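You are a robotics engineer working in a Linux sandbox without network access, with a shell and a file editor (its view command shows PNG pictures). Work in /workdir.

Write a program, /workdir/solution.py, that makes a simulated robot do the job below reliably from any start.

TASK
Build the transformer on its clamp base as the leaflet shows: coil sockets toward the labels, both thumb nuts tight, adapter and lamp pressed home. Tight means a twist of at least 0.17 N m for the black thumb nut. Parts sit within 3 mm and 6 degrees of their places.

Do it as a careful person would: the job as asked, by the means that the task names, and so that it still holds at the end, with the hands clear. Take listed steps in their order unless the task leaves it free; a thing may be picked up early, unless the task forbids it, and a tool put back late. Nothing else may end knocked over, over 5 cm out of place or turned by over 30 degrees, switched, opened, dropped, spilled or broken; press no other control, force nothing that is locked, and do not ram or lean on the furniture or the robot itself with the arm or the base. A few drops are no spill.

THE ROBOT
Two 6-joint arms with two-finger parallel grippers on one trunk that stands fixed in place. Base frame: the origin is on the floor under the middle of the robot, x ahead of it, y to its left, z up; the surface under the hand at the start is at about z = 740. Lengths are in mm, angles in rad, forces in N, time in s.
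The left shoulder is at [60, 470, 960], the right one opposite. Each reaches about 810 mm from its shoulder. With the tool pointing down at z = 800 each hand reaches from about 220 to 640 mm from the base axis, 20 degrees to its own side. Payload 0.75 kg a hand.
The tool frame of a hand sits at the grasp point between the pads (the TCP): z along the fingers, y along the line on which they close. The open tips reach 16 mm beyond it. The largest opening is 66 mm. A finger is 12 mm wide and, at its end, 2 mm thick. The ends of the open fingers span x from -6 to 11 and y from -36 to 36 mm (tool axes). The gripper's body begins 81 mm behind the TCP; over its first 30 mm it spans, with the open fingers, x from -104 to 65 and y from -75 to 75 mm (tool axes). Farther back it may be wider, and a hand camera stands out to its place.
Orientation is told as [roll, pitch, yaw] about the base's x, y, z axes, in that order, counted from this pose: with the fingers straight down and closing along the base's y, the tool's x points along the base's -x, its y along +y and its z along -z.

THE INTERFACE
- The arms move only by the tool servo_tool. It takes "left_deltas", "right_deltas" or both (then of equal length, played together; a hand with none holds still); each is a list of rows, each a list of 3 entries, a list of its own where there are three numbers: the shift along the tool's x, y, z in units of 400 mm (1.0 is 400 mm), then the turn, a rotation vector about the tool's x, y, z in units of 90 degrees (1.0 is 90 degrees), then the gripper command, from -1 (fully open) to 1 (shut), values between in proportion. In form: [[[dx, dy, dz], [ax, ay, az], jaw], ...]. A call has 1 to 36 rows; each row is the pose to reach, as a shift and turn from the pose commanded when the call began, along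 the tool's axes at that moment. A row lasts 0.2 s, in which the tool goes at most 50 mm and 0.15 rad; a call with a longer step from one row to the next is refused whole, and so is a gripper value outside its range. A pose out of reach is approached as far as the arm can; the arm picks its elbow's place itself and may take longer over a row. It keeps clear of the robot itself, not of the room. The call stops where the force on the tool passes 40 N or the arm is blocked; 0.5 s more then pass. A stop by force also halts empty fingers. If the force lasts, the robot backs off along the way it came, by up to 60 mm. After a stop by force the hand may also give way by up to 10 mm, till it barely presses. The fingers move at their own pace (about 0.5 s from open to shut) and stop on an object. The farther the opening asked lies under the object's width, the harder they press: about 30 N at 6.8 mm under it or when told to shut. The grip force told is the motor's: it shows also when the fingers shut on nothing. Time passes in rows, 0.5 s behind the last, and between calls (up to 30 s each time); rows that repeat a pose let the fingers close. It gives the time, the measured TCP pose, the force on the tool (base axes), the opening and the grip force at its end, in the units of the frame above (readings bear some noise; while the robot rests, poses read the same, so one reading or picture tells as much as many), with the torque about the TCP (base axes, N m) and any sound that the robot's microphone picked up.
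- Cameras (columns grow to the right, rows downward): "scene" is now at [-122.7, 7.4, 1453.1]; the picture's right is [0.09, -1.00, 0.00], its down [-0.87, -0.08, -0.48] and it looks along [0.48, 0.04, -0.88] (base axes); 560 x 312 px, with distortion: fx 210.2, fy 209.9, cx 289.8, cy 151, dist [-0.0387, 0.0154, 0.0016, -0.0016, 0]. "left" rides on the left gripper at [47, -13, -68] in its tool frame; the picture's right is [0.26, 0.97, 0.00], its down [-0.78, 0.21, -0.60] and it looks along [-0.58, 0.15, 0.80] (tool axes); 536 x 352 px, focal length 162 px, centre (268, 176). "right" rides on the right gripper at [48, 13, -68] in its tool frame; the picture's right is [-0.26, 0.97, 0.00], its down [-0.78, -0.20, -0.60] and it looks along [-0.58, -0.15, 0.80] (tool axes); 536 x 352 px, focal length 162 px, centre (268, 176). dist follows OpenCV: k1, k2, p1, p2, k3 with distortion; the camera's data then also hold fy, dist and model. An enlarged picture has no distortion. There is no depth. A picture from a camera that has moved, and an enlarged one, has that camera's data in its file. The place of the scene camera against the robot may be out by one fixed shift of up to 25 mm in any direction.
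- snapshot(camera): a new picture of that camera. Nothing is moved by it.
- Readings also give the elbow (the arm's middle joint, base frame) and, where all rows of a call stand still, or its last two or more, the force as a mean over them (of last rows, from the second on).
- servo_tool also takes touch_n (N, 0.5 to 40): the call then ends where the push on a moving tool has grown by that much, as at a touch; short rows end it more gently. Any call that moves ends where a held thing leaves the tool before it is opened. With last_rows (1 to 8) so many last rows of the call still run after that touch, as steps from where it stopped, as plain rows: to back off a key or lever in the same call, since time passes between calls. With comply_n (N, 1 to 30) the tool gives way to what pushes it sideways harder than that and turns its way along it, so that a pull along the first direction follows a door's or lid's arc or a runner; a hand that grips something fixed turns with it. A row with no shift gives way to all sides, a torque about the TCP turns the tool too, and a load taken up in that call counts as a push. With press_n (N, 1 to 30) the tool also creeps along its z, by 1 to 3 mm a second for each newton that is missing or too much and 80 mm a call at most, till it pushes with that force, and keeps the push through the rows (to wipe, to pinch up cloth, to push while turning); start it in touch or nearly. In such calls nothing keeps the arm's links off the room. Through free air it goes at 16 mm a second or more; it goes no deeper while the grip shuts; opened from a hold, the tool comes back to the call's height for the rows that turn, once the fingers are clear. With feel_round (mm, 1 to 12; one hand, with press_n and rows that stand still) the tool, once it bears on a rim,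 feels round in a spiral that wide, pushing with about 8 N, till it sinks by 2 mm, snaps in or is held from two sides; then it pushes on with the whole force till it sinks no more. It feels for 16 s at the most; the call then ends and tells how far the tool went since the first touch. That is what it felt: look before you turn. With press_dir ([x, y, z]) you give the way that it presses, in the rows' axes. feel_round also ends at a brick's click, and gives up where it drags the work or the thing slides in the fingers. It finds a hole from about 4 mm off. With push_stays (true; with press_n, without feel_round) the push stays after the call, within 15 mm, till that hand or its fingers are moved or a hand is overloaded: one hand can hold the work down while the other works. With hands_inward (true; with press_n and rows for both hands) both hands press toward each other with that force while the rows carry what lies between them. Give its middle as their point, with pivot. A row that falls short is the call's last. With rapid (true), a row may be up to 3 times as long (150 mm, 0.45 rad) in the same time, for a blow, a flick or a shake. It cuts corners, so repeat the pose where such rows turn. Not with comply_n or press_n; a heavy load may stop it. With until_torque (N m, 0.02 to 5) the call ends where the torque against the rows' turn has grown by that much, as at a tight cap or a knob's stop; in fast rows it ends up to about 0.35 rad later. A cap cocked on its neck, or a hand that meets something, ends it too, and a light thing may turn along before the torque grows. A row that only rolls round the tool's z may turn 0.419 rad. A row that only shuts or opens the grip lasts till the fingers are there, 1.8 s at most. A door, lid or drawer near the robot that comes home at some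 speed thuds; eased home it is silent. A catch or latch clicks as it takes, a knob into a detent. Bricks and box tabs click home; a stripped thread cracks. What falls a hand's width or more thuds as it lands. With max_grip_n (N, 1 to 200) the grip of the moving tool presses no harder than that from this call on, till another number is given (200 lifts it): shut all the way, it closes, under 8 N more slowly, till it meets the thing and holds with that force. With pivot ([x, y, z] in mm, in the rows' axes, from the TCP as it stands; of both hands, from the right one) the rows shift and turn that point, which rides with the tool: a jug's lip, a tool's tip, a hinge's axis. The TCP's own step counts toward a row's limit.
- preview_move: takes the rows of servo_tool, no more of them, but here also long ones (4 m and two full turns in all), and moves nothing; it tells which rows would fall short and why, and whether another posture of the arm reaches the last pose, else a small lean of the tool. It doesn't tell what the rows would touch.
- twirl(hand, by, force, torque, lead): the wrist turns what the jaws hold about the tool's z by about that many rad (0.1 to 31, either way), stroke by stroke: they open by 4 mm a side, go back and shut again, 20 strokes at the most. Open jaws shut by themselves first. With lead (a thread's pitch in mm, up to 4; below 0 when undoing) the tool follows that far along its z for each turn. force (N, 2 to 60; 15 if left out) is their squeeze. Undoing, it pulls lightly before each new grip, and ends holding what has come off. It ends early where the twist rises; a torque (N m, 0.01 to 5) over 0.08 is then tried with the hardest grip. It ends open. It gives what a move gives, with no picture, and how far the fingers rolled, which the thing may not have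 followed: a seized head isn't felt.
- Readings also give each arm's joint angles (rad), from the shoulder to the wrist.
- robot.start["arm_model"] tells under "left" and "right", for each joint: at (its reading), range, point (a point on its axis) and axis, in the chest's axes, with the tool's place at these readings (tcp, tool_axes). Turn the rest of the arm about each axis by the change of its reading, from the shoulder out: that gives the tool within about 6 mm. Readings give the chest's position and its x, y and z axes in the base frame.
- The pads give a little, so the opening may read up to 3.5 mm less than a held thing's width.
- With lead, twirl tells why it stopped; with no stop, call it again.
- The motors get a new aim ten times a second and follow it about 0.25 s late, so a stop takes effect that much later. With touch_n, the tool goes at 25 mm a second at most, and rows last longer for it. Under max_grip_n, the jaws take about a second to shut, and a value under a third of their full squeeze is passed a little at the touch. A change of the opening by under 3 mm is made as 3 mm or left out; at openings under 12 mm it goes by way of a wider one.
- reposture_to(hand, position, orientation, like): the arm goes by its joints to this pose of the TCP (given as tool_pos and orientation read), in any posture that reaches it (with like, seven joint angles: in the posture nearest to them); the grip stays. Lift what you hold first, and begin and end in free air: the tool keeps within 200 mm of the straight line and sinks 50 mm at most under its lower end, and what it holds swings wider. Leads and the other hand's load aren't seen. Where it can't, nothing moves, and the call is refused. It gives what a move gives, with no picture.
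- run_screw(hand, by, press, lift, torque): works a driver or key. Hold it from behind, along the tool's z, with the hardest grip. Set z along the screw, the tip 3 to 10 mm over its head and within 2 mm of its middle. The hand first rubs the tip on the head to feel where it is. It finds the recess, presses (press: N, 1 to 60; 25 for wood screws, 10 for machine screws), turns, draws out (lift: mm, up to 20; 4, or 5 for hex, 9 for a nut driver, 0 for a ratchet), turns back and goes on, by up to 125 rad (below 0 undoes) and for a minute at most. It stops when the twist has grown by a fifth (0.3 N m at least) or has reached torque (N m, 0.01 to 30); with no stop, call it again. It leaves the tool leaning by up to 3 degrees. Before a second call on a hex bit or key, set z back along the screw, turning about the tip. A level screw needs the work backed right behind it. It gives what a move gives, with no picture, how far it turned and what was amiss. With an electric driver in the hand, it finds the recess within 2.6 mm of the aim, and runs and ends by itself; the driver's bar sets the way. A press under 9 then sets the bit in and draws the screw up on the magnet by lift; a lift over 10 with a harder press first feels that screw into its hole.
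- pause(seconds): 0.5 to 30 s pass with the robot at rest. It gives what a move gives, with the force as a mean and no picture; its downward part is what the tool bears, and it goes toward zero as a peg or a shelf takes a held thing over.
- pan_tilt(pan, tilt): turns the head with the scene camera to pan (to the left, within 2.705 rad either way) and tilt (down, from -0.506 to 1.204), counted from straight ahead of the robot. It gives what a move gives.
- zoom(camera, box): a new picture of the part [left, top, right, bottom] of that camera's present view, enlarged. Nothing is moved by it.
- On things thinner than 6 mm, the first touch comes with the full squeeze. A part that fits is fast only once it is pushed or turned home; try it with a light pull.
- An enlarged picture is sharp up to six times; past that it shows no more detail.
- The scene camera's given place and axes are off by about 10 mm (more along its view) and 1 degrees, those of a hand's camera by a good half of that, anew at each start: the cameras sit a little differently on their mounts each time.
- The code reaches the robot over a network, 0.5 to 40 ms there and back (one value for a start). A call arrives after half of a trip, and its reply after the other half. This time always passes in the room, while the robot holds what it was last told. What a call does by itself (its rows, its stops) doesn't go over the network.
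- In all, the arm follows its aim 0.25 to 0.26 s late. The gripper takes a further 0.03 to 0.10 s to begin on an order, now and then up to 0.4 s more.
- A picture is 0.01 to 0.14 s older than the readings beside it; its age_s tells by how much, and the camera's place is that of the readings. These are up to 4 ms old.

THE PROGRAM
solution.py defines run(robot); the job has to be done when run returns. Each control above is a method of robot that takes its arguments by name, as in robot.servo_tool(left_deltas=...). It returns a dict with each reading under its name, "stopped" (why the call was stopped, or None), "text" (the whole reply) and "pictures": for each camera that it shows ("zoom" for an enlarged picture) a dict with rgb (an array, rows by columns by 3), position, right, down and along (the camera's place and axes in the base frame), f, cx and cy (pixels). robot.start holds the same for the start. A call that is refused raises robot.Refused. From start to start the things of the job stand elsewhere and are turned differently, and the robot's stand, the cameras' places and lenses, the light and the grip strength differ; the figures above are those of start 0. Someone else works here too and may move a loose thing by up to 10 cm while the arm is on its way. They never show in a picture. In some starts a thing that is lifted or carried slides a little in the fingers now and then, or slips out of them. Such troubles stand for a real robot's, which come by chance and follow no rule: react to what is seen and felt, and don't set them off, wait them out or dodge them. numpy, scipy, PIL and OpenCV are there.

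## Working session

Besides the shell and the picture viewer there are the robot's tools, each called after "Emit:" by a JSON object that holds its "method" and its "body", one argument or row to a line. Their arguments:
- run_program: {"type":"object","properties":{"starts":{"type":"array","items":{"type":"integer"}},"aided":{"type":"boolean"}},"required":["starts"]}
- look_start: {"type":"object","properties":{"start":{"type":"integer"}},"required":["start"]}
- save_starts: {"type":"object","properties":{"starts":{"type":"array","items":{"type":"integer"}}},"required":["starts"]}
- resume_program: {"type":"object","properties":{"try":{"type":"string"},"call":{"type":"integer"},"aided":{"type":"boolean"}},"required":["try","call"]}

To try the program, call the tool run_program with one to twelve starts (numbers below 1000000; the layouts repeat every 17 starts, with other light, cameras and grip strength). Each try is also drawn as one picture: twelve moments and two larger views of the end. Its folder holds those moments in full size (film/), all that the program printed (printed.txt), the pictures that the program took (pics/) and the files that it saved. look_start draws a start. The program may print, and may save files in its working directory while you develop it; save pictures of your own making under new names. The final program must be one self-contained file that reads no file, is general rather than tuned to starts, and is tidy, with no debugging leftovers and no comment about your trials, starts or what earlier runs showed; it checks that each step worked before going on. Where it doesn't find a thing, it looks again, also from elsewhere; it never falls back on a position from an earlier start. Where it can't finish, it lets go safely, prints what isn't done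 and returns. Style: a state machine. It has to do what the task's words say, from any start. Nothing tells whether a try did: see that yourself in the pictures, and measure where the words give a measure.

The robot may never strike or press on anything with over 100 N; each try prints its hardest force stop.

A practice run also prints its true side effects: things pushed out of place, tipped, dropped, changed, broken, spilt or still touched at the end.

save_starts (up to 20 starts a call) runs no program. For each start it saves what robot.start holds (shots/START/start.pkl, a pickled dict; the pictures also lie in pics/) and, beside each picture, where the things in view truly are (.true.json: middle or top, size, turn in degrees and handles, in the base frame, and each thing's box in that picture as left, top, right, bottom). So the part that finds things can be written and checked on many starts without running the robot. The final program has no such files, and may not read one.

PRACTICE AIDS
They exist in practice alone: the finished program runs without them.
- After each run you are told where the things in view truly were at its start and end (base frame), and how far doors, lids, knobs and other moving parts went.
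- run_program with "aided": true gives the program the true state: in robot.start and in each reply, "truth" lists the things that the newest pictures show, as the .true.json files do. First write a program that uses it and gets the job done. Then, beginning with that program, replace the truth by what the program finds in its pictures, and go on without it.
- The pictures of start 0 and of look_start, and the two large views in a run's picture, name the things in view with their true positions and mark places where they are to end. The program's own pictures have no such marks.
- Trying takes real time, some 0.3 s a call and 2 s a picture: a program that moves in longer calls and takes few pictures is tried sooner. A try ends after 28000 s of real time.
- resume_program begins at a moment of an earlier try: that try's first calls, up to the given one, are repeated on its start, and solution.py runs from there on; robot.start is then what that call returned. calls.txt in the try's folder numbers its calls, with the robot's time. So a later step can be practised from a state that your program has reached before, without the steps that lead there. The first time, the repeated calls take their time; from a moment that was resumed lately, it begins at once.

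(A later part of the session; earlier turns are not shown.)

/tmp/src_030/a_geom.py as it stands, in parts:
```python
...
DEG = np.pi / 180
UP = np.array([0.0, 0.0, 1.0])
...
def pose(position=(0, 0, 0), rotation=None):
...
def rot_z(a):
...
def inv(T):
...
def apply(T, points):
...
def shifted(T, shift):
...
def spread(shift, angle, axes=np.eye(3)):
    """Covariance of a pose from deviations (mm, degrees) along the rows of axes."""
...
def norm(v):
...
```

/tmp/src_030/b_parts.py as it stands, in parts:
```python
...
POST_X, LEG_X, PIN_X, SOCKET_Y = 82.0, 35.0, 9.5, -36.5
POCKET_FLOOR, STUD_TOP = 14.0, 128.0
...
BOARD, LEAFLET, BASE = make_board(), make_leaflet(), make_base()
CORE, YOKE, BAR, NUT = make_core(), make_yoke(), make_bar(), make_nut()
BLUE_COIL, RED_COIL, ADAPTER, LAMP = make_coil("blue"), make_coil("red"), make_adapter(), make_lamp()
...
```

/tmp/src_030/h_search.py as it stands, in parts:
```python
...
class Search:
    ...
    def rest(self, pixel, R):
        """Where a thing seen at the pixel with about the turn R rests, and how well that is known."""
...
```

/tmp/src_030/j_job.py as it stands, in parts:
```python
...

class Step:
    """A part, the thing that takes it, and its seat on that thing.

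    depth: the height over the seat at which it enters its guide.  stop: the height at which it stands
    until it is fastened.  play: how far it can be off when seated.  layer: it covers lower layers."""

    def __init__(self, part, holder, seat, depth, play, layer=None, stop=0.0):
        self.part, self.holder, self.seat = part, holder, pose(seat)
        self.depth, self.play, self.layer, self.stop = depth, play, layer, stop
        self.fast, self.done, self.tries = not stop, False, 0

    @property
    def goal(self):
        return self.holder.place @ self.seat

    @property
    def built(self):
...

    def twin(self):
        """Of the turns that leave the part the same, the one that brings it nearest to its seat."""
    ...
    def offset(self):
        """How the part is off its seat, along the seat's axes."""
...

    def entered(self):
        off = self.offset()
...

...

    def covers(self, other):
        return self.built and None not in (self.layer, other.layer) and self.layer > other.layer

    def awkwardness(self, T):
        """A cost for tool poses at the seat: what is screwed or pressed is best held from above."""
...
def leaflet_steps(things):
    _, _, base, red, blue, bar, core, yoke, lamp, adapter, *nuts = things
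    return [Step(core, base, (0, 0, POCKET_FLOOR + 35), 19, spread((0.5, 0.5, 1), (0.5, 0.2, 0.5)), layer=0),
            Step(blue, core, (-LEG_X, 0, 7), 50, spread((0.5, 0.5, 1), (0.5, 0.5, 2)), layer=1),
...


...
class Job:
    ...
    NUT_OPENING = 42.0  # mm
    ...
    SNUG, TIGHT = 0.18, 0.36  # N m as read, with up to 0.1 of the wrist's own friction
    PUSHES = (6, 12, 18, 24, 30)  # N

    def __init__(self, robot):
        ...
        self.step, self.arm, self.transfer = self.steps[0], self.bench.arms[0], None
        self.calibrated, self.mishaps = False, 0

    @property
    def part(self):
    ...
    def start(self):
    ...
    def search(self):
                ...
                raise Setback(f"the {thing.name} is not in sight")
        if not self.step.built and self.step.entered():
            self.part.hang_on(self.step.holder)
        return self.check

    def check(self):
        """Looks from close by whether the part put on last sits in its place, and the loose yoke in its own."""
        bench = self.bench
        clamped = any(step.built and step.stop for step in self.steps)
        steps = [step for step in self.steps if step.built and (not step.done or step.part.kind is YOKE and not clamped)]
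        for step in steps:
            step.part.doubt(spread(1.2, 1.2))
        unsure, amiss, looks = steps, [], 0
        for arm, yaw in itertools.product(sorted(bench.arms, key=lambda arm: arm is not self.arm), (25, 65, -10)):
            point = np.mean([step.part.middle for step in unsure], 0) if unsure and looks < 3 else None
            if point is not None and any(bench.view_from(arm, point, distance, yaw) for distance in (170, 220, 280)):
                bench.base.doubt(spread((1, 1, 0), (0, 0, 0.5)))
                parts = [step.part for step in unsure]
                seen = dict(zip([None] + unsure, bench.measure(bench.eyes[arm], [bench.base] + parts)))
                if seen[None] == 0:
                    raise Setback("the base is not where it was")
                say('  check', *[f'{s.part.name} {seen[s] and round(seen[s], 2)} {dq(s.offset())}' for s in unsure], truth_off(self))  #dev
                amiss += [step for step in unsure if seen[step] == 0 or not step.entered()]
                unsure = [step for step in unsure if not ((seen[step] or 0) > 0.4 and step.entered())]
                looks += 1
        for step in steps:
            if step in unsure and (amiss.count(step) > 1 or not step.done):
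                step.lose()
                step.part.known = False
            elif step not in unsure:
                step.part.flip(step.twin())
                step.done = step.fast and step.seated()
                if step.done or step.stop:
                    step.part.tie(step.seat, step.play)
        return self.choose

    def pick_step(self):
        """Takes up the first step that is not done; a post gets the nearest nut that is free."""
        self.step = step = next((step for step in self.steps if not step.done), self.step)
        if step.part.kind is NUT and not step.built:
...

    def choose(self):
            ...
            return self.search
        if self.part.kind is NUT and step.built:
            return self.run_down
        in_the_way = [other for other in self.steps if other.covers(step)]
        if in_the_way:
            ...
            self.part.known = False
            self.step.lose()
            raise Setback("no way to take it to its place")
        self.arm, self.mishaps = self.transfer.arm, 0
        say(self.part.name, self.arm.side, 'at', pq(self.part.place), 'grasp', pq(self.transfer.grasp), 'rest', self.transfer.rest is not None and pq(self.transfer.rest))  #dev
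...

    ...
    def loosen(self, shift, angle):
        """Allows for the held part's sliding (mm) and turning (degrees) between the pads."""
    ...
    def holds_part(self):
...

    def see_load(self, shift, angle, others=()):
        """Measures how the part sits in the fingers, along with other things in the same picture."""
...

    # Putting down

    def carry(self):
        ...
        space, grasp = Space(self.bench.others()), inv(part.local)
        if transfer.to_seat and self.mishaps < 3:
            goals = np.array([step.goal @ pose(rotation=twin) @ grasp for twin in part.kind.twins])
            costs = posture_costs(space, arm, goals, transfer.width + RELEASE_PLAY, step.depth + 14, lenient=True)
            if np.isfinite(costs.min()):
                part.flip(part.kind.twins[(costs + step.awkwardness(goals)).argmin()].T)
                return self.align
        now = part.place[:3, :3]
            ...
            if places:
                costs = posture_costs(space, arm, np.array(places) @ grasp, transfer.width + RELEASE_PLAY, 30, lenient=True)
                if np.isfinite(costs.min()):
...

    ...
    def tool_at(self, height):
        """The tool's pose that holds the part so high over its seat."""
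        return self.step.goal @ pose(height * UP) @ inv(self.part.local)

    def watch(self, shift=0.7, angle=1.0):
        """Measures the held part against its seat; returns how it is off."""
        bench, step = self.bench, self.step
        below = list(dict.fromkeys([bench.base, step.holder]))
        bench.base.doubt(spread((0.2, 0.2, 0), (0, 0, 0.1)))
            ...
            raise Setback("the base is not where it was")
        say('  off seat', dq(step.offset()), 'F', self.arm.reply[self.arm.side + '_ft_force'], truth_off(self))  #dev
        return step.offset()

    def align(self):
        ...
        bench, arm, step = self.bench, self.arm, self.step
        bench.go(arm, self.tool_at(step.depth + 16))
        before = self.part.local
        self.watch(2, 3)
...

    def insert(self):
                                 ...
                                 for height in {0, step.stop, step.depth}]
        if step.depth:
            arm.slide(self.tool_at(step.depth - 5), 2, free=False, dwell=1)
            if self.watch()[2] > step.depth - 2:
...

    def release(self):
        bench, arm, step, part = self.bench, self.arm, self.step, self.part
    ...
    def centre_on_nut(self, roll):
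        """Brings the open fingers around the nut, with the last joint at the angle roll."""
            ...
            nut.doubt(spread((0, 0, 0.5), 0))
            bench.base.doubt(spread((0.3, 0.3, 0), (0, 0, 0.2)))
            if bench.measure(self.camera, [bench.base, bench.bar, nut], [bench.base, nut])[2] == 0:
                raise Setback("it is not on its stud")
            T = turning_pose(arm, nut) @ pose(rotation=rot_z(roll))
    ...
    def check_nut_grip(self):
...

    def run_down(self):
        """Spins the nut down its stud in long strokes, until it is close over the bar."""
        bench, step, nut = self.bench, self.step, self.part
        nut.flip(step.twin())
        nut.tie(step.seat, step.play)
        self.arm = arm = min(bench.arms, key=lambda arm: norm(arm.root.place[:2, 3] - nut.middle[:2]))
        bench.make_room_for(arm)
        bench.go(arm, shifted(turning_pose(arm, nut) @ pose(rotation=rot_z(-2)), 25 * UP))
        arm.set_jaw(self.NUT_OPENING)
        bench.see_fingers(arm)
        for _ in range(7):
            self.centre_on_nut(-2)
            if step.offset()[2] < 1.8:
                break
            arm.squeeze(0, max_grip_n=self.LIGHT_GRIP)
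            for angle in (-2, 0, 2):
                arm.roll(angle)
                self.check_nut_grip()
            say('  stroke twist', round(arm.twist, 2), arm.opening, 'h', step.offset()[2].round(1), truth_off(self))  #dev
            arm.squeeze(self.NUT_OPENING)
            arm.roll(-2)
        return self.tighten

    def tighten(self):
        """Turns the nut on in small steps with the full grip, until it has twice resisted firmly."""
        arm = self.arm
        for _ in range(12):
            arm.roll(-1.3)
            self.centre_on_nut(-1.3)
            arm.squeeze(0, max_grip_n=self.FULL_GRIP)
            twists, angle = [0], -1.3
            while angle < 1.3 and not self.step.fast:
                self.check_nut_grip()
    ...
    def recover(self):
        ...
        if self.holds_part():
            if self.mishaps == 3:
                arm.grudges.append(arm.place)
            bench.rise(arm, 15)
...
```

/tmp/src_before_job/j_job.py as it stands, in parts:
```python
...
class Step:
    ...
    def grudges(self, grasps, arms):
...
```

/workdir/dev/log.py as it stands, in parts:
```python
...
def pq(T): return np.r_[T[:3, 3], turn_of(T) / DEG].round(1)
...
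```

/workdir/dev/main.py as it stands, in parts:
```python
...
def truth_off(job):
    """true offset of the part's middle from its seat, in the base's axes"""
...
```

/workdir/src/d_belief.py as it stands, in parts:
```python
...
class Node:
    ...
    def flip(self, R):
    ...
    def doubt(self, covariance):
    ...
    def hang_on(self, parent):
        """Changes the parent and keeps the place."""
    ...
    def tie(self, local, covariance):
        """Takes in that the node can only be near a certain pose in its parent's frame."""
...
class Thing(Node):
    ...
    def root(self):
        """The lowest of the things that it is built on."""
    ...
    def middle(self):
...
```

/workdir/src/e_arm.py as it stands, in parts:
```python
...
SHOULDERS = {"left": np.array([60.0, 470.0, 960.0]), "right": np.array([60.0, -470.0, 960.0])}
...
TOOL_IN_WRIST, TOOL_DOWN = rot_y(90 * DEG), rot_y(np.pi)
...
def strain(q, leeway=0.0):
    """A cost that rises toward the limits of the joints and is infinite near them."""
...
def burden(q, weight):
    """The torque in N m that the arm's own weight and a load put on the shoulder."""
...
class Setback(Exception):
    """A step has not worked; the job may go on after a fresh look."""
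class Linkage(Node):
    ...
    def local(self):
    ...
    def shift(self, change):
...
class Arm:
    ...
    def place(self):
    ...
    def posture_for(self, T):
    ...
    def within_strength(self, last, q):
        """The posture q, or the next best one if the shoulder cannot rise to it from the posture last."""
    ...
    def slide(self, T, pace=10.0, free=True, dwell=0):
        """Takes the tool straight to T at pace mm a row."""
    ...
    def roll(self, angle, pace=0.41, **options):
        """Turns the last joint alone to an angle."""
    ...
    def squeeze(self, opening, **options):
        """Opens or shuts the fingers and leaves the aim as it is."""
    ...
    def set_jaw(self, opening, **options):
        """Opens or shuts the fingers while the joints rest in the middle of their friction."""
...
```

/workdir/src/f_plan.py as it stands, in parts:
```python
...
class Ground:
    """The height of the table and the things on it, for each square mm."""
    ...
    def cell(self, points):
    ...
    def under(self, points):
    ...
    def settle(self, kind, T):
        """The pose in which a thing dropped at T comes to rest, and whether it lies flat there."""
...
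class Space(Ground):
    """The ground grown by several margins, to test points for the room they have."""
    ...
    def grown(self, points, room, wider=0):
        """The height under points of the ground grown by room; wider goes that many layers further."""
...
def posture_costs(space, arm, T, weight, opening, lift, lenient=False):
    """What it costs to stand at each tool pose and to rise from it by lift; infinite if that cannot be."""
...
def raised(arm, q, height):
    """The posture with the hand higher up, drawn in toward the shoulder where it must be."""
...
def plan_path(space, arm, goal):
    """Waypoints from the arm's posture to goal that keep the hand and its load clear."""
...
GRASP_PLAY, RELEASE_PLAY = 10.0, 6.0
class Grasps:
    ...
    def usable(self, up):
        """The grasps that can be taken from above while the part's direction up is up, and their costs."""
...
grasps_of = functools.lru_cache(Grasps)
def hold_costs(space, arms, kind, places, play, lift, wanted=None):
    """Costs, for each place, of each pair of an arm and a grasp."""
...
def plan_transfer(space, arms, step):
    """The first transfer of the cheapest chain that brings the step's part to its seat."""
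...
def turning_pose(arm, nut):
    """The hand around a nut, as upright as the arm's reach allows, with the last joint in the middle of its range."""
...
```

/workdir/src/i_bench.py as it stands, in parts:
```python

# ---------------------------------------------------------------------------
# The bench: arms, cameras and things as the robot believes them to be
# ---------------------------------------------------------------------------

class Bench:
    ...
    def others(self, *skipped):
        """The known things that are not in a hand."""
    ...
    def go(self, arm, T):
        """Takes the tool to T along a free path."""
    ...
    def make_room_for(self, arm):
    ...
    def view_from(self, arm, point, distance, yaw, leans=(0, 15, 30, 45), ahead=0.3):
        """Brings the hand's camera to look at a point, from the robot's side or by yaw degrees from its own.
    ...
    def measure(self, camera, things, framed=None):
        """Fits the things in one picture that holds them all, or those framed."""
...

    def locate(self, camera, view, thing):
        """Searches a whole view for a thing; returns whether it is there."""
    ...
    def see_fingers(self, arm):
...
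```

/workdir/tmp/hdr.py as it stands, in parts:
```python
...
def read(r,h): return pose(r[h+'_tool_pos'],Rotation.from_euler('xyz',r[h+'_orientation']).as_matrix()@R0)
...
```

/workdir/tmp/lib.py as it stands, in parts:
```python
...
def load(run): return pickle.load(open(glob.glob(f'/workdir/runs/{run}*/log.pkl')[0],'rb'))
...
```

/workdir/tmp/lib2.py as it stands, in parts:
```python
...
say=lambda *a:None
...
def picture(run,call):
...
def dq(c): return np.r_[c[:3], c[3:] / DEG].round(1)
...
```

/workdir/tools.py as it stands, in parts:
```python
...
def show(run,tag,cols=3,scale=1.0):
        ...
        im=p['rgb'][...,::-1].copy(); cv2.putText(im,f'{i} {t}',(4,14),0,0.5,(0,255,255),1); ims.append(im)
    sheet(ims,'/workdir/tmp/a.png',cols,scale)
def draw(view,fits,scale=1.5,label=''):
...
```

```bash
cd /workdir && python - <<'E'
def sub(f, a, b, n=1):
    s=open(f).read(); assert s.count(a)>=1, (f,a); assert n!=1 or s.count(a)==1, (f,a,s.count(a)); open(f,'w').write(s.replace(a,b))
def between(f, a, b, new):
    s=open(f).read(); i=s.index(a); j=s.index(b,i); open(f,'w').write(s[:i]+new+s[j:])
f='src/j_job.py'
between(f,'class Step:','    @property\n    def goal','''class Step:
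    """A part, the thing that takes it, and its seat on that thing.

    depth: the height over the seat at which it enters its guide.  stop: the height at which it stands
    until it is fastened.  play: how far it is usually off when seated, and slack: how far it may seem
    to be, in mm and degrees.  layer: it covers lower layers."""

    def __init__(self, part, holder, seat, depth, play, slack, layer=None, stop=0.0):
        self.part, self.holder, self.seat = part, holder, pose(seat)
        self.depth, self.play, self.slack, self.layer, self.stop = depth, play, slack, layer, stop
        self.fast, self.done, self.misplaced = False, False, False
        self.tries, self.turned = 0, 0.0

''')
between(f,'    def entered(self):','    def covers','''    def near(self):
        off = self.offset()
        return norm(off[:2]) < 10 and norm(off[3:]) < 12 * DEG and -8 < off[2] < self.depth + 3

    def entered(self):
        if self.fast or self.turned > 2 * np.pi:
            return self.near()
        off = self.offset()
        return (norm(off[:2]) < self.slack[0] and abs(off[5]) < self.slack[1] * DEG and norm(off[3:5]) < 6 * DEG
                and -5 < off[2] < max(self.depth - 3, 2))

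    def confirm(self):
        """Takes in that the part is in its guide, and notes whether that completes the step."""
        self.part.flip(self.twin())
        self.done = self.fast and self.offset()[2] < 3.5 if self.stop else self.offset()[2] < 2
        if self.done or self.stop:
            (shift, yaw), tilt = self.play, 1 if self.stop else 0.15
            self.part.tie(self.seat, spread((shift, shift, 0.2 if self.done else 6), (tilt, tilt, yaw)))

    def lose(self):
        self.part.hang_on(None)
        self.fast, self.done = False, False

''')
between(f,'    return [Step(core','\n\n# ------','''    return [Step(core, base, (0, 0, POCKET_FLOOR + 35), 19, (0.5, 0.5), (4, 4), layer=0),
            Step(blue, core, (-LEG_X, 0, 7), 50, (0.5, 2), (4, 7), layer=1),
            Step(red, core, (LEG_X, 0, 7), 50, (0.5, 2), (4, 7), layer=1),
            Step(yoke, core, (0, 0, 45), 0, (3, 5), (2.2, 4), layer=2),
            Step(bar, base, (0, 0, 109), 24, (0.6, 0.4), (4, 2.5), layer=3),
            Step(nuts[0], base, (-POST_X, 0, 121.5), 14, (0.3, 60), (4, 1), stop=5.5),
            Step(nuts[1], base, (POST_X, 0, 121.5), 14, (0.3, 60), (4, 1), stop=5.5),
            Step(adapter, blue, (0, SOCKET_Y, 11.5), 15, (0.5, 1), (4, 7), stop=6),
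            Step(lamp, red, (0, SOCKET_Y, 11.5), 15, (0.5, 1), (4, 7), stop=6)]
''')
sub(f,'''    PUSHES = (6, 12, 18, 24, 30)  # N
''','''    THREAD = 38.0  # rad that a nut turns before it bears on the bar
    PUSHES = (10, 17, 24, 31)  # N
    FEELERS = np.array([(0, 0, 0), (0, 0, 0), (0, 1.4, 0), (0, -1.4, 0), (1.4, 0, 0), (-1.4, 0, 0)])  # mm beside a guide
''')
sub(f,'''        self.calibrated, self.mishaps = False, 0
''','''        self.calibrated, self.mishaps, self.aside = False, 0, np.zeros(3)
''')
sub(f,'''        if not self.step.built and self.step.entered():
            self.part.hang_on(self.step.holder)
        return self.check
''','''        return self.check
''')
between(f,'    def check(self):','    def pick_step','''    def check(self):
        """Looks from close by whether the part put on last sits in its place, and the loose yoke in its own."""
        bench = self.bench
        clamped = any(step.turned for step in self.steps)
        verdicts = {step: [] for step in self.steps
                    if step.built and (not step.done or step.part.kind is YOKE and not clamped)}
        for step in verdicts:
            step.part.doubt(spread(1.2, 1.2))
        looks = 0
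        for arm, yaw in itertools.product(sorted(bench.arms, key=lambda arm: arm is not self.arm), (25, 65, -10)):
            unsure = [step for step, said in verdicts.items() if "in" not in said and len(said) < 2]
            if not unsure or looks == 4:
                break
            parts = [step.part for step in unsure]
            if bench.view_from(arm, np.mean([part.middle for part in parts], 0), 180, yaw, leans=(30, 45, 15, 0)):
                looks += 1
                seen = bench.measure_assembly(bench.eyes[arm], [bench.base] + parts)
                if seen[bench.base] == 0:
                    raise Setback("the base is not where it was")
                say('  check', *[f'{s.part.name} {seen[s.part] and round(seen[s.part], 2)} {dq(s.offset())}' for s in unsure], truth_off(self))  #dev
                for step in unsure:
                    if seen[step.part] == 0:
                        verdicts[step].append("gone")
                    elif (seen[step.part] or 0) > 0.38:
                        verdicts[step].append("in" if step.entered() else "off")
        for step, said in verdicts.items():
            if "in" in said or not said and step.entered():
                step.confirm()
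            elif len(said) > 1 or not step.done:
                step.lose()
                step.misplaced = step.part.known = "off" in said
        return self.choose

''')
sub(f,'''        if self.part.kind is NUT and step.built:
            return self.run_down
''','''        if not step.built and not step.misplaced and step.near():
            self.part.hang_on(step.holder)
            return self.check
        if self.part.kind is NUT and step.built:
            return self.run_down
        bench.lay_on_ground(self.part)
''')
sub(f,'''        self.step.lose()
        held = inv''','''        self.step.lose()
        self.step.misplaced, self.step.turned, self.aside, arm.sounds = False, 0.0, np.zeros(3), ""
        held = inv''')
between(f,'    def see_load','    # Putting down','''    def see_load(self, shift, angle, around=None):
        """Measures how the part sits in the fingers, and in the same picture the assembly around a thing."""
        bench, part = self.bench, self.part
        if not self.holds_part():
            raise Setback("it has slipped from the fingers")
        self.loosen(shift, angle)
        if around:
            seen = bench.measure_assembly(self.camera, [part, around], [part])
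        else:
            seen = {part: bench.measure(self.camera, [part])[0]}
        if seen[part] is not None and seen[part] < 0.4:
            self.loosen(6, 15)
            if bench.measure(self.camera, [part])[0] == 0:
                raise Setback("it has slid in the fingers")
        return seen

    def holds_firmly(self):
        """Whether the pads still cover enough of a part that is to be turned or pressed."""
        off = apply(self.part.local, self.transfer.point) - apply(inv(self.transfer.grasp), self.transfer.point)
        return not self.step.stop or (abs(off[0]) < 4.5 and off[2] < 4.5)

''')
sub(f,'if transfer.to_seat and self.mishaps < 3:','if transfer.to_seat and self.mishaps < 2 and self.holds_firmly():')
sub(f,'posture_costs(space, arm, goals, transfer.width','posture_costs(space, arm, goals, arm.weight, transfer.width')
sub(f,'costs = posture_costs(space, arm, np.array(places) @ grasp, transfer.width + RELEASE_PLAY, 30, lenient=True)','costs = posture_costs(space, arm, np.array(places) @ grasp, arm.weight, transfer.width + RELEASE_PLAY, 30, lenient=True)')
sub(f,'''                part.flip(part.kind.twins[(costs + step.awkwardness(goals)).argmin()].T)
''','''                twin = part.kind.twins[(costs + step.awkwardness(goals)).argmin()]
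                part.flip(twin.T)
                transfer.grasp, transfer.point = pose(rotation=twin) @ transfer.grasp, twin @ transfer.point
''')
sub(f,'pose(height * UP) @ inv(self.part.local)','pose(height * UP + self.aside) @ inv(self.part.local)')
between(f,'        below = list(dict','        say(\'  off seat','''        near = self.see_load(shift, angle, step.holder)
        far = bench.measure_assembly(bench.head, [self.part, step.holder], [self.part])
        if not any(seen[thing] for seen in (near, far) for thing in (bench.base, step.holder)):
            raise Setback("the base is not where it was")
''')
sub(f,'''        bench.go(arm, self.tool_at(step.depth + 16))
''','''        self.aside = np.zeros(3)
        bench.go(arm, self.tool_at(step.depth + 16))
''')
between(f,'        if step.depth:\n','    def release','''        if step.depth and not any(self.feel_into_guide(k) for k in range(len(self.FEELERS))):
            raise Setback("it comes down on the rim")
        arm.slide(self.tool_at(step.stop - 2), 4, free=False, dwell=1)
        height = self.watch()[2]
        if not step.entered() or not step.stop and height > max(step.depth / 4, 2):
            raise Setback("it does not go down")
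        return self.press if self.part.kind in (ADAPTER, LAMP) else self.release

    def feel_into_guide(self, attempt):
        """Lowers the part gently at or beside the mouth of its guide; returns whether it goes in."""
        arm, step = self.arm, self.step
        if attempt:
            self.aside = self.FEELERS[attempt]
            for height in (5, 2):
                arm.slide(self.tool_at(step.depth + height), 4, free=height < 5, dwell=1)
                self.watch()
        arm.slide(self.tool_at(step.depth - 6), 2, free=False, dwell=1)
        return self.watch()[2] < step.depth - 2.5

    def press(self):
        """Pushes a module down harder and harder until it snaps home."""
        arm, step = self.arm, self.step
        try:
            for push in self.PUSHES:
                arm.push = -push * UP
                arm.slide(self.tool_at(step.stop - 2), 2, free=False, dwell=2)
                say('  push', push, arm.reply[arm.side + '_ft_force'], arm.reply.get('heard'), truth_off(self))  #dev
                if "snap" in arm.sounds:
                    break
                self.watch()
            else:
                step.fast = step.offset()[2] < 1.5
        except Setback as trouble:
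            print(f"{self.part.name}: {trouble}")
        step.fast = step.fast or "snap" in arm.sounds
        arm.push = np.zeros(3)
        arm.grudges.append(arm.place)
        return self.release

''')
sub(f,'''        bench.base.doubt(spread((1, 1, 0), (0, 0, 0.5)))
        seen = bench.measure(self.camera, [bench.base, part], [part, step.holder])[1]
''','''        bench.base.doubt(spread((1, 1, 0), (0, 0, 0.5)))
        seen = bench.measure_assembly(self.camera, [part, step.holder])[part]
''')
between(f,'            bench.base.doubt(spread((0.3, 0.3, 0)','                raise Setback("it is not on its stud")','''            if bench.measure_assembly(self.camera, [bench.base, nut])[nut] == 0:
''')
between(f,'    def run_down','    def tighten','''    def run_down(self):
        """Spins the nut down its stud in long strokes with a light grip, until it is close over the bar."""
        bench, step, nut = self.bench, self.step, self.part
        if step.turned > 2.5 * self.THREAD:
            return self.give_up
        step.fast = False
        step.confirm()
        self.arm = arm = min(bench.arms, key=lambda arm: norm(arm.root.place[:2, 3] - nut.middle[:2]))
        bench.make_room_for(arm)
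        bench.go(arm, shifted(turning_pose(arm, nut) @ pose(rotation=rot_z(-2)), 25 * UP))
        arm.set_jaw(self.NUT_OPENING)
        bench.see_fingers(arm)
        snug = False
        while step.turned < self.THREAD - 5 and not snug:
            self.centre_on_nut(-2)
            arm.set_jaw(0, max_grip_n=self.LIGHT_GRIP)
            self.check_nut_grip()
            step.turned, step.tries = step.turned + 4, 0
            arm.roll(2)
            snug = arm.twist > self.SNUG
            say('  stroke twist', round(arm.twist, 2), arm.opening, 'h', step.offset()[2].round(1), truth_off(self))  #dev
            arm.squeeze(self.NUT_OPENING)
            arm.roll(-2)
            nut.shift(np.r_[-0.6 * UP, 0, 0, 0])
        return self.tighten

''')
sub(f,'''        arm = self.arm
        for _ in range(12):
            arm.roll(-1.3)
            self.centre_on_nut(-1.3)
            arm.squeeze(0, max_grip_n=self.FULL_GRIP)
''','''        arm = self.arm
        for _ in range(8):
            arm.roll(-1.3)
            self.centre_on_nut(-1.3)
            arm.set_jaw(0, max_grip_n=self.FULL_GRIP)
            self.step.turned += 2.6
''')
sub(f,'''            if self.mishaps == 3:
''','''            if self.mishaps == 2:
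''')
f='src/i_bench.py'
sub(f,'''    def locate(self, camera, view, thing):''','''    def measure_assembly(self, camera, framed, held=()):
        """Fits the base, all that is built on it and what is held over it, in one picture."""
        self.base.doubt(spread((0.3, 0.3, 0), (0, 0, 0.15)))
        things = [thing for thing in self.others() if thing.root is self.base]
        things = [*held, *sorted(things, key=lambda thing: thing is not self.base)]
        return dict(zip(things, self.measure(camera, things, framed)))

    def lay_on_ground(self, thing):
        """Corrects the height of a loose thing that seems to lie a little within the table."""
        skin = apply(thing.place, thing.kind.skin)
        sunk = (Ground([self.board]).under(skin) - skin[:, 2]).max()
        if not thing.parent and 0 < sunk < 3:
            thing.local = shifted(thing.local, sunk * UP)

    def locate(self, camera, view, thing):''')
E
cat > tmp/tplan.py <<'E'
exec(open('/workdir/tmp/lib2.py').read())
NAMES={'horseshoe core':CORE,'iron yoke':YOKE,'clamp bar':BAR,'blue coil':BLUE_COIL,'red coil':RED_COIL,'black thumb nut':NUT,'coax adapter':ADAPTER,'white lamp module':LAMP,'clamp base':BASE,'transformer kit board':BOARD,'transformer leaflet':LEAFLET}
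def layout(s):
    st=pickle.load(open(f'/workdir/shots/{s}/start.pkl','rb')); rb=type('R',(),dict(start=st)); job=Job(rb); b=job.bench
    found=pickle.load(open(f'/workdir/tmp/found{s}.pkl','rb'))
    for n,T in found:
        th=next(t for t in b.things if t.kind is NAMES[n] and not t.known); th.known=True; th.local=T
    G=Ground([b.board])
    for t in b.things[3:]:
        if t.known and not (t.kind is ADAPTER and t.local[2,2]>.9):
            T=G.settle(t.kind,t.local)[0]
            if abs(T[2,3]-t.local[2,3])<4: t.local=T
    for a in b.arms: a.joints.read=a.posture_for(pose((300,SHOULDERS[a.side][1],1080),TOOL_DOWN))
    return job
def plan(job,st,paths=True):
    b=job.bench; txt=st.part.name.split()[-1][:4]+':'
    if not st.part.known: return txt+'UNKNOWN'
    for k in range(4):
        sp=Space(b.others(st.part)); tr=plan_transfer(sp,b.arms,st)
        if tr is None: txt+='FAIL'; break
        arm=tr.arm; A=st.part.place@tr.grasp
        if tr.to_seat:
            goals=np.array([st.goal@pose(rotation=tw)@tr.grasp for tw in st.part.kind.twins]); c=posture_costs(sp,arm,goals,st.part.kind.weight,tr.width+RELEASE_PLAY,st.depth+14)+st.awkwardness(goals); Z=goals[c.argmin()]; h=st.depth+16
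        else: Z=tr.rest@tr.grasp; h=20
        f=lambda T:'%d%s'%(np.arccos(min(1,-T[2,2]))/DEG,'!%.1f'%burden(arm.posture_for(T),st.part.kind.weight) if burden(arm.posture_for(T),st.part.kind.weight)>14.3 else '')
        txt+=arm.side[0].upper()+f(A)+'>'+f(Z)
        if paths:
            st.part.parent,st.part.local=arm.tool,inv(tr.grasp); arm.load=st.part; q=arm.posture_for(A); arm.joints.read=q; arm.reply=dict(arm.reply,**{arm.side+'_gripper_width':tr.width})
            skin=apply(st.part.place,st.part.kind.skin); least=max(35,(sp.grown(skin,3)-skin[:,2]).max()+10)
            arm.joints.read=arm.within_strength(q,raised(arm,q,least))
            try:
                t0=time.time(); way=plan_path(sp,arm,arm.posture_for(shifted(Z,h*UP))); txt+='(fold %.0fs)'%(time.time()-t0) if any(w[4]==2 for w in way) else ''
                if os.environ.get('V'): print(np.array([q,arm.joints.read]+way), [burden(w,arm.weight).round(1) for w in way])
            except Setback as e: txt+='(NOPATH)'
            arm.load=None; st.part.parent=None
        txt+=' '; st.part.local=Z@inv(tr.grasp)
        if tr.to_seat: break
    st.part.local=st.goal; return txt
if __name__=='__main__':
  n=int(sys.argv[1])
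  for s in map(int,sys.argv[2:]):
    job=layout(s); t0=time.time(); out=[]
    for k in range(n):
        job.pick_step(); out.append(plan(job,job.step)); job.step.done=True; job.step.part.known=True; job.step.part.hang_on(job.step.holder)
    print(s,round(time.time()-t0),'s',' '.join(out),flush=True)
E
(python tmp/tplan.py 9 0 1 2 3 4 5 6 7 > tmp/o1.txt 2>&1 &) ; python tmp/tplan.py 9 8 9 10 11 12 13 14 15 16 > tmp/o2.txt 2>&1; sleep 5; cat tmp/o1.txt tmp/o2.txt
```

```text
0 8 s core:L21>22  coil:R14>14 L0>0  coil:R15>14 L14>14  yoke:L0>0  bar:L7>7  nut:L37>37  nut:R14>15  adap:R19>7 L52>37  lamp:L37>52 
1 6 s core:L38>37!15.4  coil:R15>14 L22>22  coil:R35>30  yoke:FAIL bar:L30>29  nut:R45>45  nut:R14>15  adap:R37>52  lamp:R30>60 
2 4 s core:L53>52!15.0  coil:R15>14 L22>22  coil:R29>45  yoke:L37>37  bar:L30>29  nut:R45>45  nut:R14>15  adap:R52>52  lamp:R37>52 
3 3 s core:FAIL coil:R22>22  coil:R30>30  yoke:L22>22!14.7  bar:L30>29  nut:R22>67  nut:R0>0  adap:R45>45  lamp:R7>7 R52>37 
4 9 s core:L14!16.8>14(fold 1s) L45>45  coil:R14>14 L0>0  coil:R27>30  yoke:L7>7  bar:L7>7  nut:R44>45  nut:R15>15  adap:R10>7 L52>37  lamp:R22>22 R52>37 
5 6 s core:L7>7  coil:L45>44  coil:R29>30  yoke:L14>15  bar:L0>0  nut:R22>22 L0>0  nut:R15>15  adap:R7>7 L52>37  lamp:FAIL
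6 4 s core:L29>30  coil:R7>7 L0>0  coil:R29>30  yoke:L0>0  bar:L7>7  nut:R45>45  nut:R14>15  adap:FAIL lamp:FAIL
7 5 s core:L30>30  coil:R7>7 L0>0  coil:R29>30  yoke:L0>0  bar:FAIL nut:R28>45  nut:R52>37  adap:R7>7 L52>37  lamp:R7>7 R52>37 
8 11 s core:L22>22  coil:R8>7 L7>7  coil:R27>30  yoke:L30>7  bar:L0>0  nut:R29>30 L0>0  nut:R15>15  adap:R7>7 L52>37  lamp:FAIL
9 9 s core:L14>15  coil:R7>7 L7>7  coil:R36>37  yoke:L0>0  bar:L0>0  nut:R14>15 L0>0  nut:R15>15  adap:R7>7 L52>37  lamp:R37>52 
10 5 s core:L30!15.2>30(fold 0s)  coil:R15>14 L7>7  coil:R59>60!14.4  yoke:L0>0  bar:L7>7  nut:L22>22  nut:R29>30  adap:FAIL lamp:FAIL
11 5 s core:L22>22  coil:R7>7 L7>7  coil:R46>45  yoke:L0>0  bar:L0>0  nut:R45>45  nut:R1>15  adap:R7>7 L52>37  lamp:L23>37 
12 4 s core:L13>15  coil:R7>7 L7>7  coil:R29>30  yoke:L2>0  bar:L0>0  nut:R44>45  nut:R15>15  adap:FAIL lamp:FAIL
13 9 s core:L21>22  coil:R7>7 L7>7  coil:R38>37  yoke:L0>0  bar:L0>0  nut:R36>37 L0>0  nut:R15>15  adap:R2>7 L52>37  lamp:R7>7 R52>37 
14 2 s core:L37>37!15.6  coil:R22>22  coil:R8>0  yoke:FAIL bar:L29>29  nut:L7>7  nut:R0>0  adap:R26>52  lamp:R29>45 
15 6 s core:L0!15.7>0(fold 0s) L37>52  coil:R7>7 L0>0  coil:R30>30  yoke:L0>0  bar:L0>0  nut:L0>0  nut:R14>15  adap:R29>7 L52>37  lamp:R37>52 
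16 7 s core:L38>37!15.3  coil:R15>14 L22>22  coil:R23>30 R29>29  yoke:L29>30!14.4  bar:L30>30  nut:R44>45  nut:R14>14  adap:R43>60  lamp:R15>14 R52>37 
```

```bash
cd /workdir && cat > tmp/tfail.py <<'E'
exec(open('/workdir/tmp/tplan.py').read().split("if __name__")[0])
ims=[]
for a in sys.argv[1:]:
    s,n=map(int,a.split(':')); job=layout(s); b=job.bench
    for k in range(n):
        job.pick_step(); st=job.step; st.part.local=st.goal; st.done=True; st.part.known=True; st.part.hang_on(st.holder)
    job.pick_step(); st=job.step; p=st.part; sp=Space(b.others(p)); G=grasps_of(p.kind)
    idx,own=G.usable(p.place[2,:3]); T=p.place@G.tool[idx]
    taking=hold_costs(sp,b.arms,p.kind,[p.place],GRASP_PLAY,40)[0]
    goals=[st.goal@pose(rotation=t) for t in p.kind.twins]; ending=hold_costs(sp,b.arms,p.kind,goals,RELEASE_PLAY,st.depth+14).min(0)
    print(a,p.name,pq(p.place),'usable',len(idx),'reach',[int(np.isfinite(strain(arm.posture_for(T))).sum()) for arm in b.arms],'take',np.isfinite(taking).sum(1),'end',np.isfinite(ending).sum(1))
    H=Ground(b.others()).heights; c=sp.cell(p.middle); P=np.pad(H,120,'edge')[c[0]:c[0]+240,c[1]:c[1]+240][::-1,::-1]
    im=cv2.applyColorMap((np.sqrt(np.clip(P-738,0,140)/140)*255).astype(np.uint8),cv2.COLORMAP_TURBO); im=cv2.resize(im,None,fx=1.4,fy=1.4,interpolation=0); cv2.putText(im,a+p.name,(3,15),0,.5,(255,255,255)); ims.append(im)
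while len(ims)%4: ims.append(ims[0]*0)
cv2.imwrite('/workdir/tmp/a.png',np.vstack([np.hstack(ims[i:i+4]) for i in range(0,len(ims),4)]))
E
rm -f tmp/a.png; python tmp/tfail.py 1:3 14:3 3:0 7:4 5:8 6:7 6:8 8:8 10:7 10:8 12:7 12:8
```

```text
1:3 yoke [638.5 185.5 750.2  -0.   -0.3  89.6] usable 420 reach [0, 0] take [0 0] end [984 696]
14:3 yoke [599.6  86.5 750.1  -0.    0.2  85.5] usable 420 reach [0, 0] take [0 0] end [ 944 1288]
3:0 core [614.5 -40.8 750.5  67.7  70.5  71.2] usable 488 reach [0, 0] take [0 0] end [254 452]
7:4 bar [744.8  -7.3 751.1  89.9   2.1   2.2] usable 338 reach [0, 0] take [0 0] end [688 392]
5:8 lamp [445.4 -50.4 765.9  71.7 -59.4 -10.7] usable 0 reach [0, 0] take [0 0] end [130  62]
6:7 adapter [ 510.2 -234.1  757.5   70.4   67.5   67.5] usable 168 reach [0, 102] take [0 0] end [158   0]
6:8 lamp [ 594.3 -124.3  748.5   17.1 -118.6 -118.6] usable 168 reach [0, 0] take [0 0] end [160 136]
8:8 lamp [579.2  52.2 753.8  88.7  16.9 -14.3] usable 168 reach [0, 0] take [0 0] end [158 136]
10:7 adapter [ 480.3 -185.5  766.    -0.4   90.     0.4] usable 84 reach [0, 54] take [ 0 43] end [158   0]
10:8 lamp [634.5 -92.8 753.7  85.9  -2.9 -28. ] usable 168 reach [0, 0] take [0 0] end [158   0]
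12:7 adapter [ 379.2 -262.9  748.7   57.4  -84.   -84.5] usable 168 reach [0, 140] take [0 0] end [158   0]
12:8 lamp [ 594.7 -175.9  748.7    5.2  125.8  125.3] usable 168 reach [0, 44] take [0 0] end [158 136]
```

View /workdir/tmp/a.png

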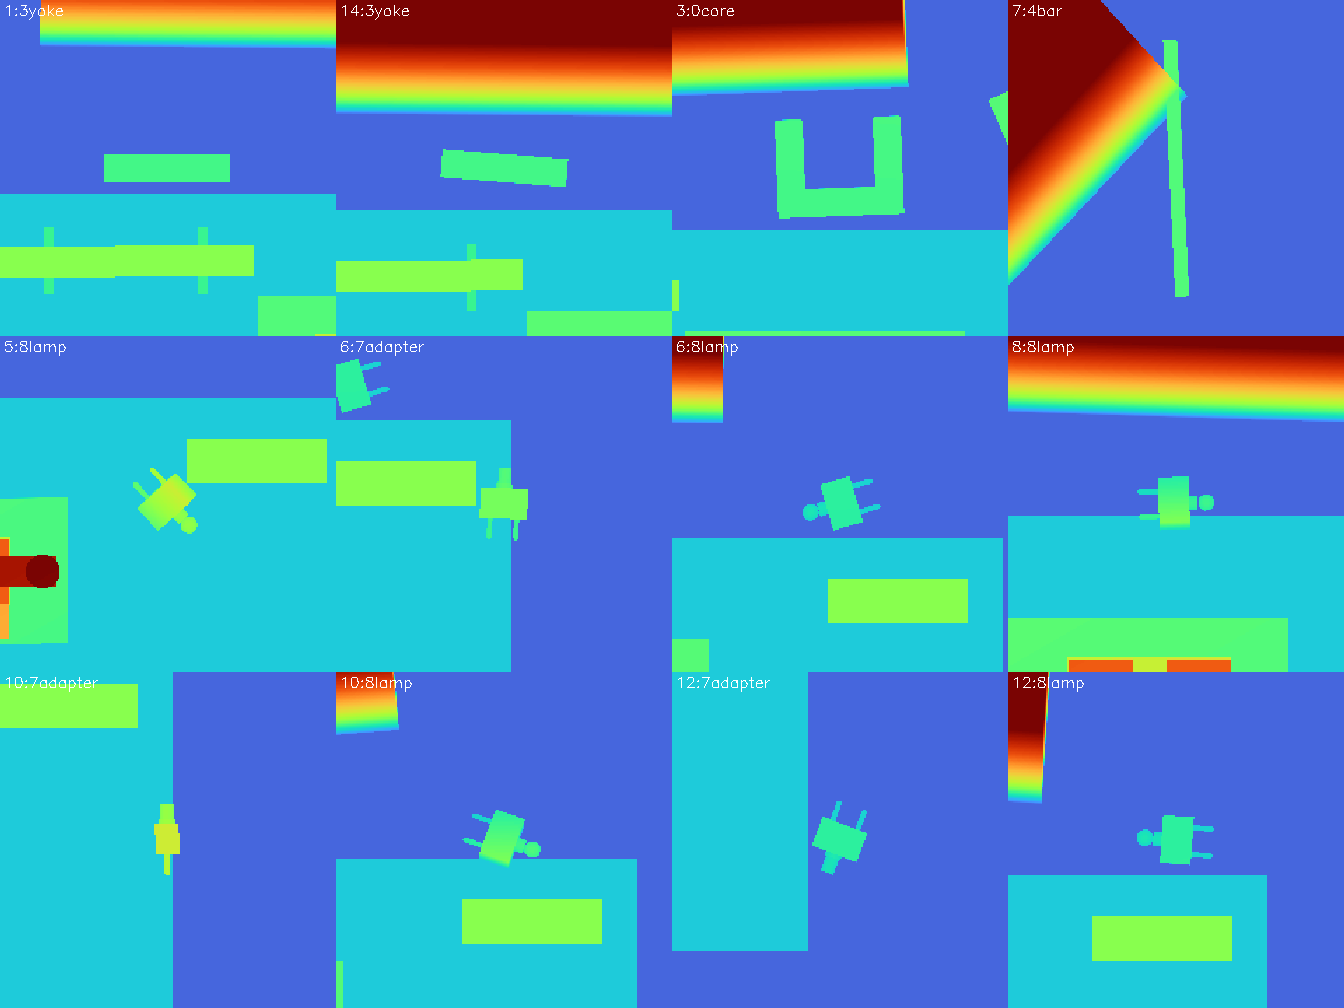

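```bash
cd /workdir && python - <<'E'
exec(open('/workdir/tmp/tplan.py').read().split("if __name__")[0])
st=pickle.load(open('shots/0/start.pkl','rb')); m=st['arm_model']['left']
print([ (j.get('range')) for j in m['joints']] if isinstance(m,dict) and 'joints' in m else m)
for s in range(17):
    tt=json.load(open(f'shots/{s}/pics/000_scene.true.json'))['things']; o=''
    for n in('coax adapter','white lamp module','black thumb nut','red coil','blue coil','clamp bar'):
      for t in [t for t in tt if t['name']==n]:
        c=np.array(t['centre']); r=min(np.hypot(c[0]-60,c[1]-470),np.hypot(c[0]-60,c[1]+470))
        if n in('coax adapter','white lamp module') or r>590 or t['tilt']>5: o+=f" | {n.split()[-1 if n[0]!='w' else 1][:4]} {c[0]:.0f},{c[1]:.0f},{c[2]:.0f} y{t['yaw']:.0f} t{t['tilt']:.0f} r{r:.0f}"
    print(s,o)
E
```

```text
{'at': [0.71436, 0.15446, 0.0, 1.42122, -0.00087, 1.5776, 0.71192], 'range': [[-3.05433, 3.05433], [-1.81514, 1.22173], [0.0, 0.0], [0.03491, 3.10669], [-3.05433, 3.05433], [-1.8326, 2.19911], [-3.05433, 3.05433]], 'point': [[60.0, 470.0, -48.0], [60.0, 470.0, 0.0], [60.0, 470.0, 0.0], [139.3, 401.2, 287.3], [290.4, 270.2, 286.3], [366.0, 204.7, 285.8], [365.1, 205.6, 181.1]], 'axis': [[0.0, 0.0, -1.0], [0.6551, 0.7556, 0.0], [0.0, 0.0, 0.0], [0.6551, 0.7556, 0.0], [-0.7556, 0.6551, 0.0049], [0.6551, 0.7556, 0.0009], [0.0083, -0.0084, 0.9999]], 'slides': [False, False, False, False, False, False, False], 'tcp': [364.4, 206.4, 86.1], 'tool_axes': [[-1.0, 0.0015, 0.0075], [0.0016, 1.0, 0.0084], [-0.0075, 0.0084, -0.9999]]}
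0  | adap 478,-247,755 y-67 t98 r474 | lamp 302,-26,757 y141 t90 r506
1  | adap 446,-328,748 y158 t90 r411 | lamp 644,-246,748 y-44 t90 r625 | coil 355,-307,769 y-31 t9 r337
2  | adap 575,-241,779 y-90 t0 r564 | lamp 647,-281,748 y-111 t90 r617 | coil 635,-190,768 y180 t16 r640
3  | adap 370,-336,757 y-126 t90 r338 | lamp 559,-206,757 y77 t90 r565 | coil 655,-188,762 y-157 t0 r658
4  | adap 461,-257,753 y-151 t76 r454 | lamp 608,-199,748 y150 t90 r611 | nut 636,-120,747 y-30 t0 r674
5  | adap 398,-233,748 y82 t90 r413 | lamp 450,-51,757 y-47 t90 r572 | nut 504,-50,756 y75 t0 r611
6  | adap 509,-234,757 y88 t90 r507 | lamp 593,-123,748 y-164 t90 r636
7  | adap 475,-288,748 y170 t90 r453 | lamp 602,-246,748 y177 t90 r586 | nut 569,-143,756 y105 t0 r605
8  | adap 461,-276,748 y-95 t90 r445 | lamp 578,51,755 y2 t91 r666 | nut 567,-92,756 y-164 t0 r632
9  | adap 533,-255,751 y-178 t78 r520 | lamp 301,-214,757 y-65 t90 r352 | coil 608,-130,767 y-79 t8 r645
10  | adap 490,-188,757 y165 t90 r514 | lamp 633,-94,754 y-20 t85 r685 | coil 482,-45,771 y-90 t0 r599
11  | adap 503,-276,748 y-116 t90 r484 | lamp 568,136,757 y-77 t90 r608 | coil 592,-210,767 y-9 t11 r592
12  | adap 382,-263,748 y-110 t90 r383 | lamp 592,-173,748 y177 t90 r609 | nut 632,-120,747 y-166 t0 r671
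13  | adap 389,-257,750 y-173 t79 r392 | lamp 489,-115,757 y109 t90 r557 | nut 626,-99,747 y-115 t0 r677 | coil 542,-271,767 y150 t7 r521
14  | adap 475,-353,754 y137 t78 r431 | lamp 289,-279,754 y126 t76 r298 | coil 589,-309,768 y56 t9 r553
15  | adap 431,-250,754 y-14 t112 r431 | lamp 600,-170,748 y-3 t90 r618
16  | adap 552,-302,754 y40 t103 r520 | lamp 616,-316,748 y75 t90 r577 | coil 636,-240,769 y127 t9 r620
```

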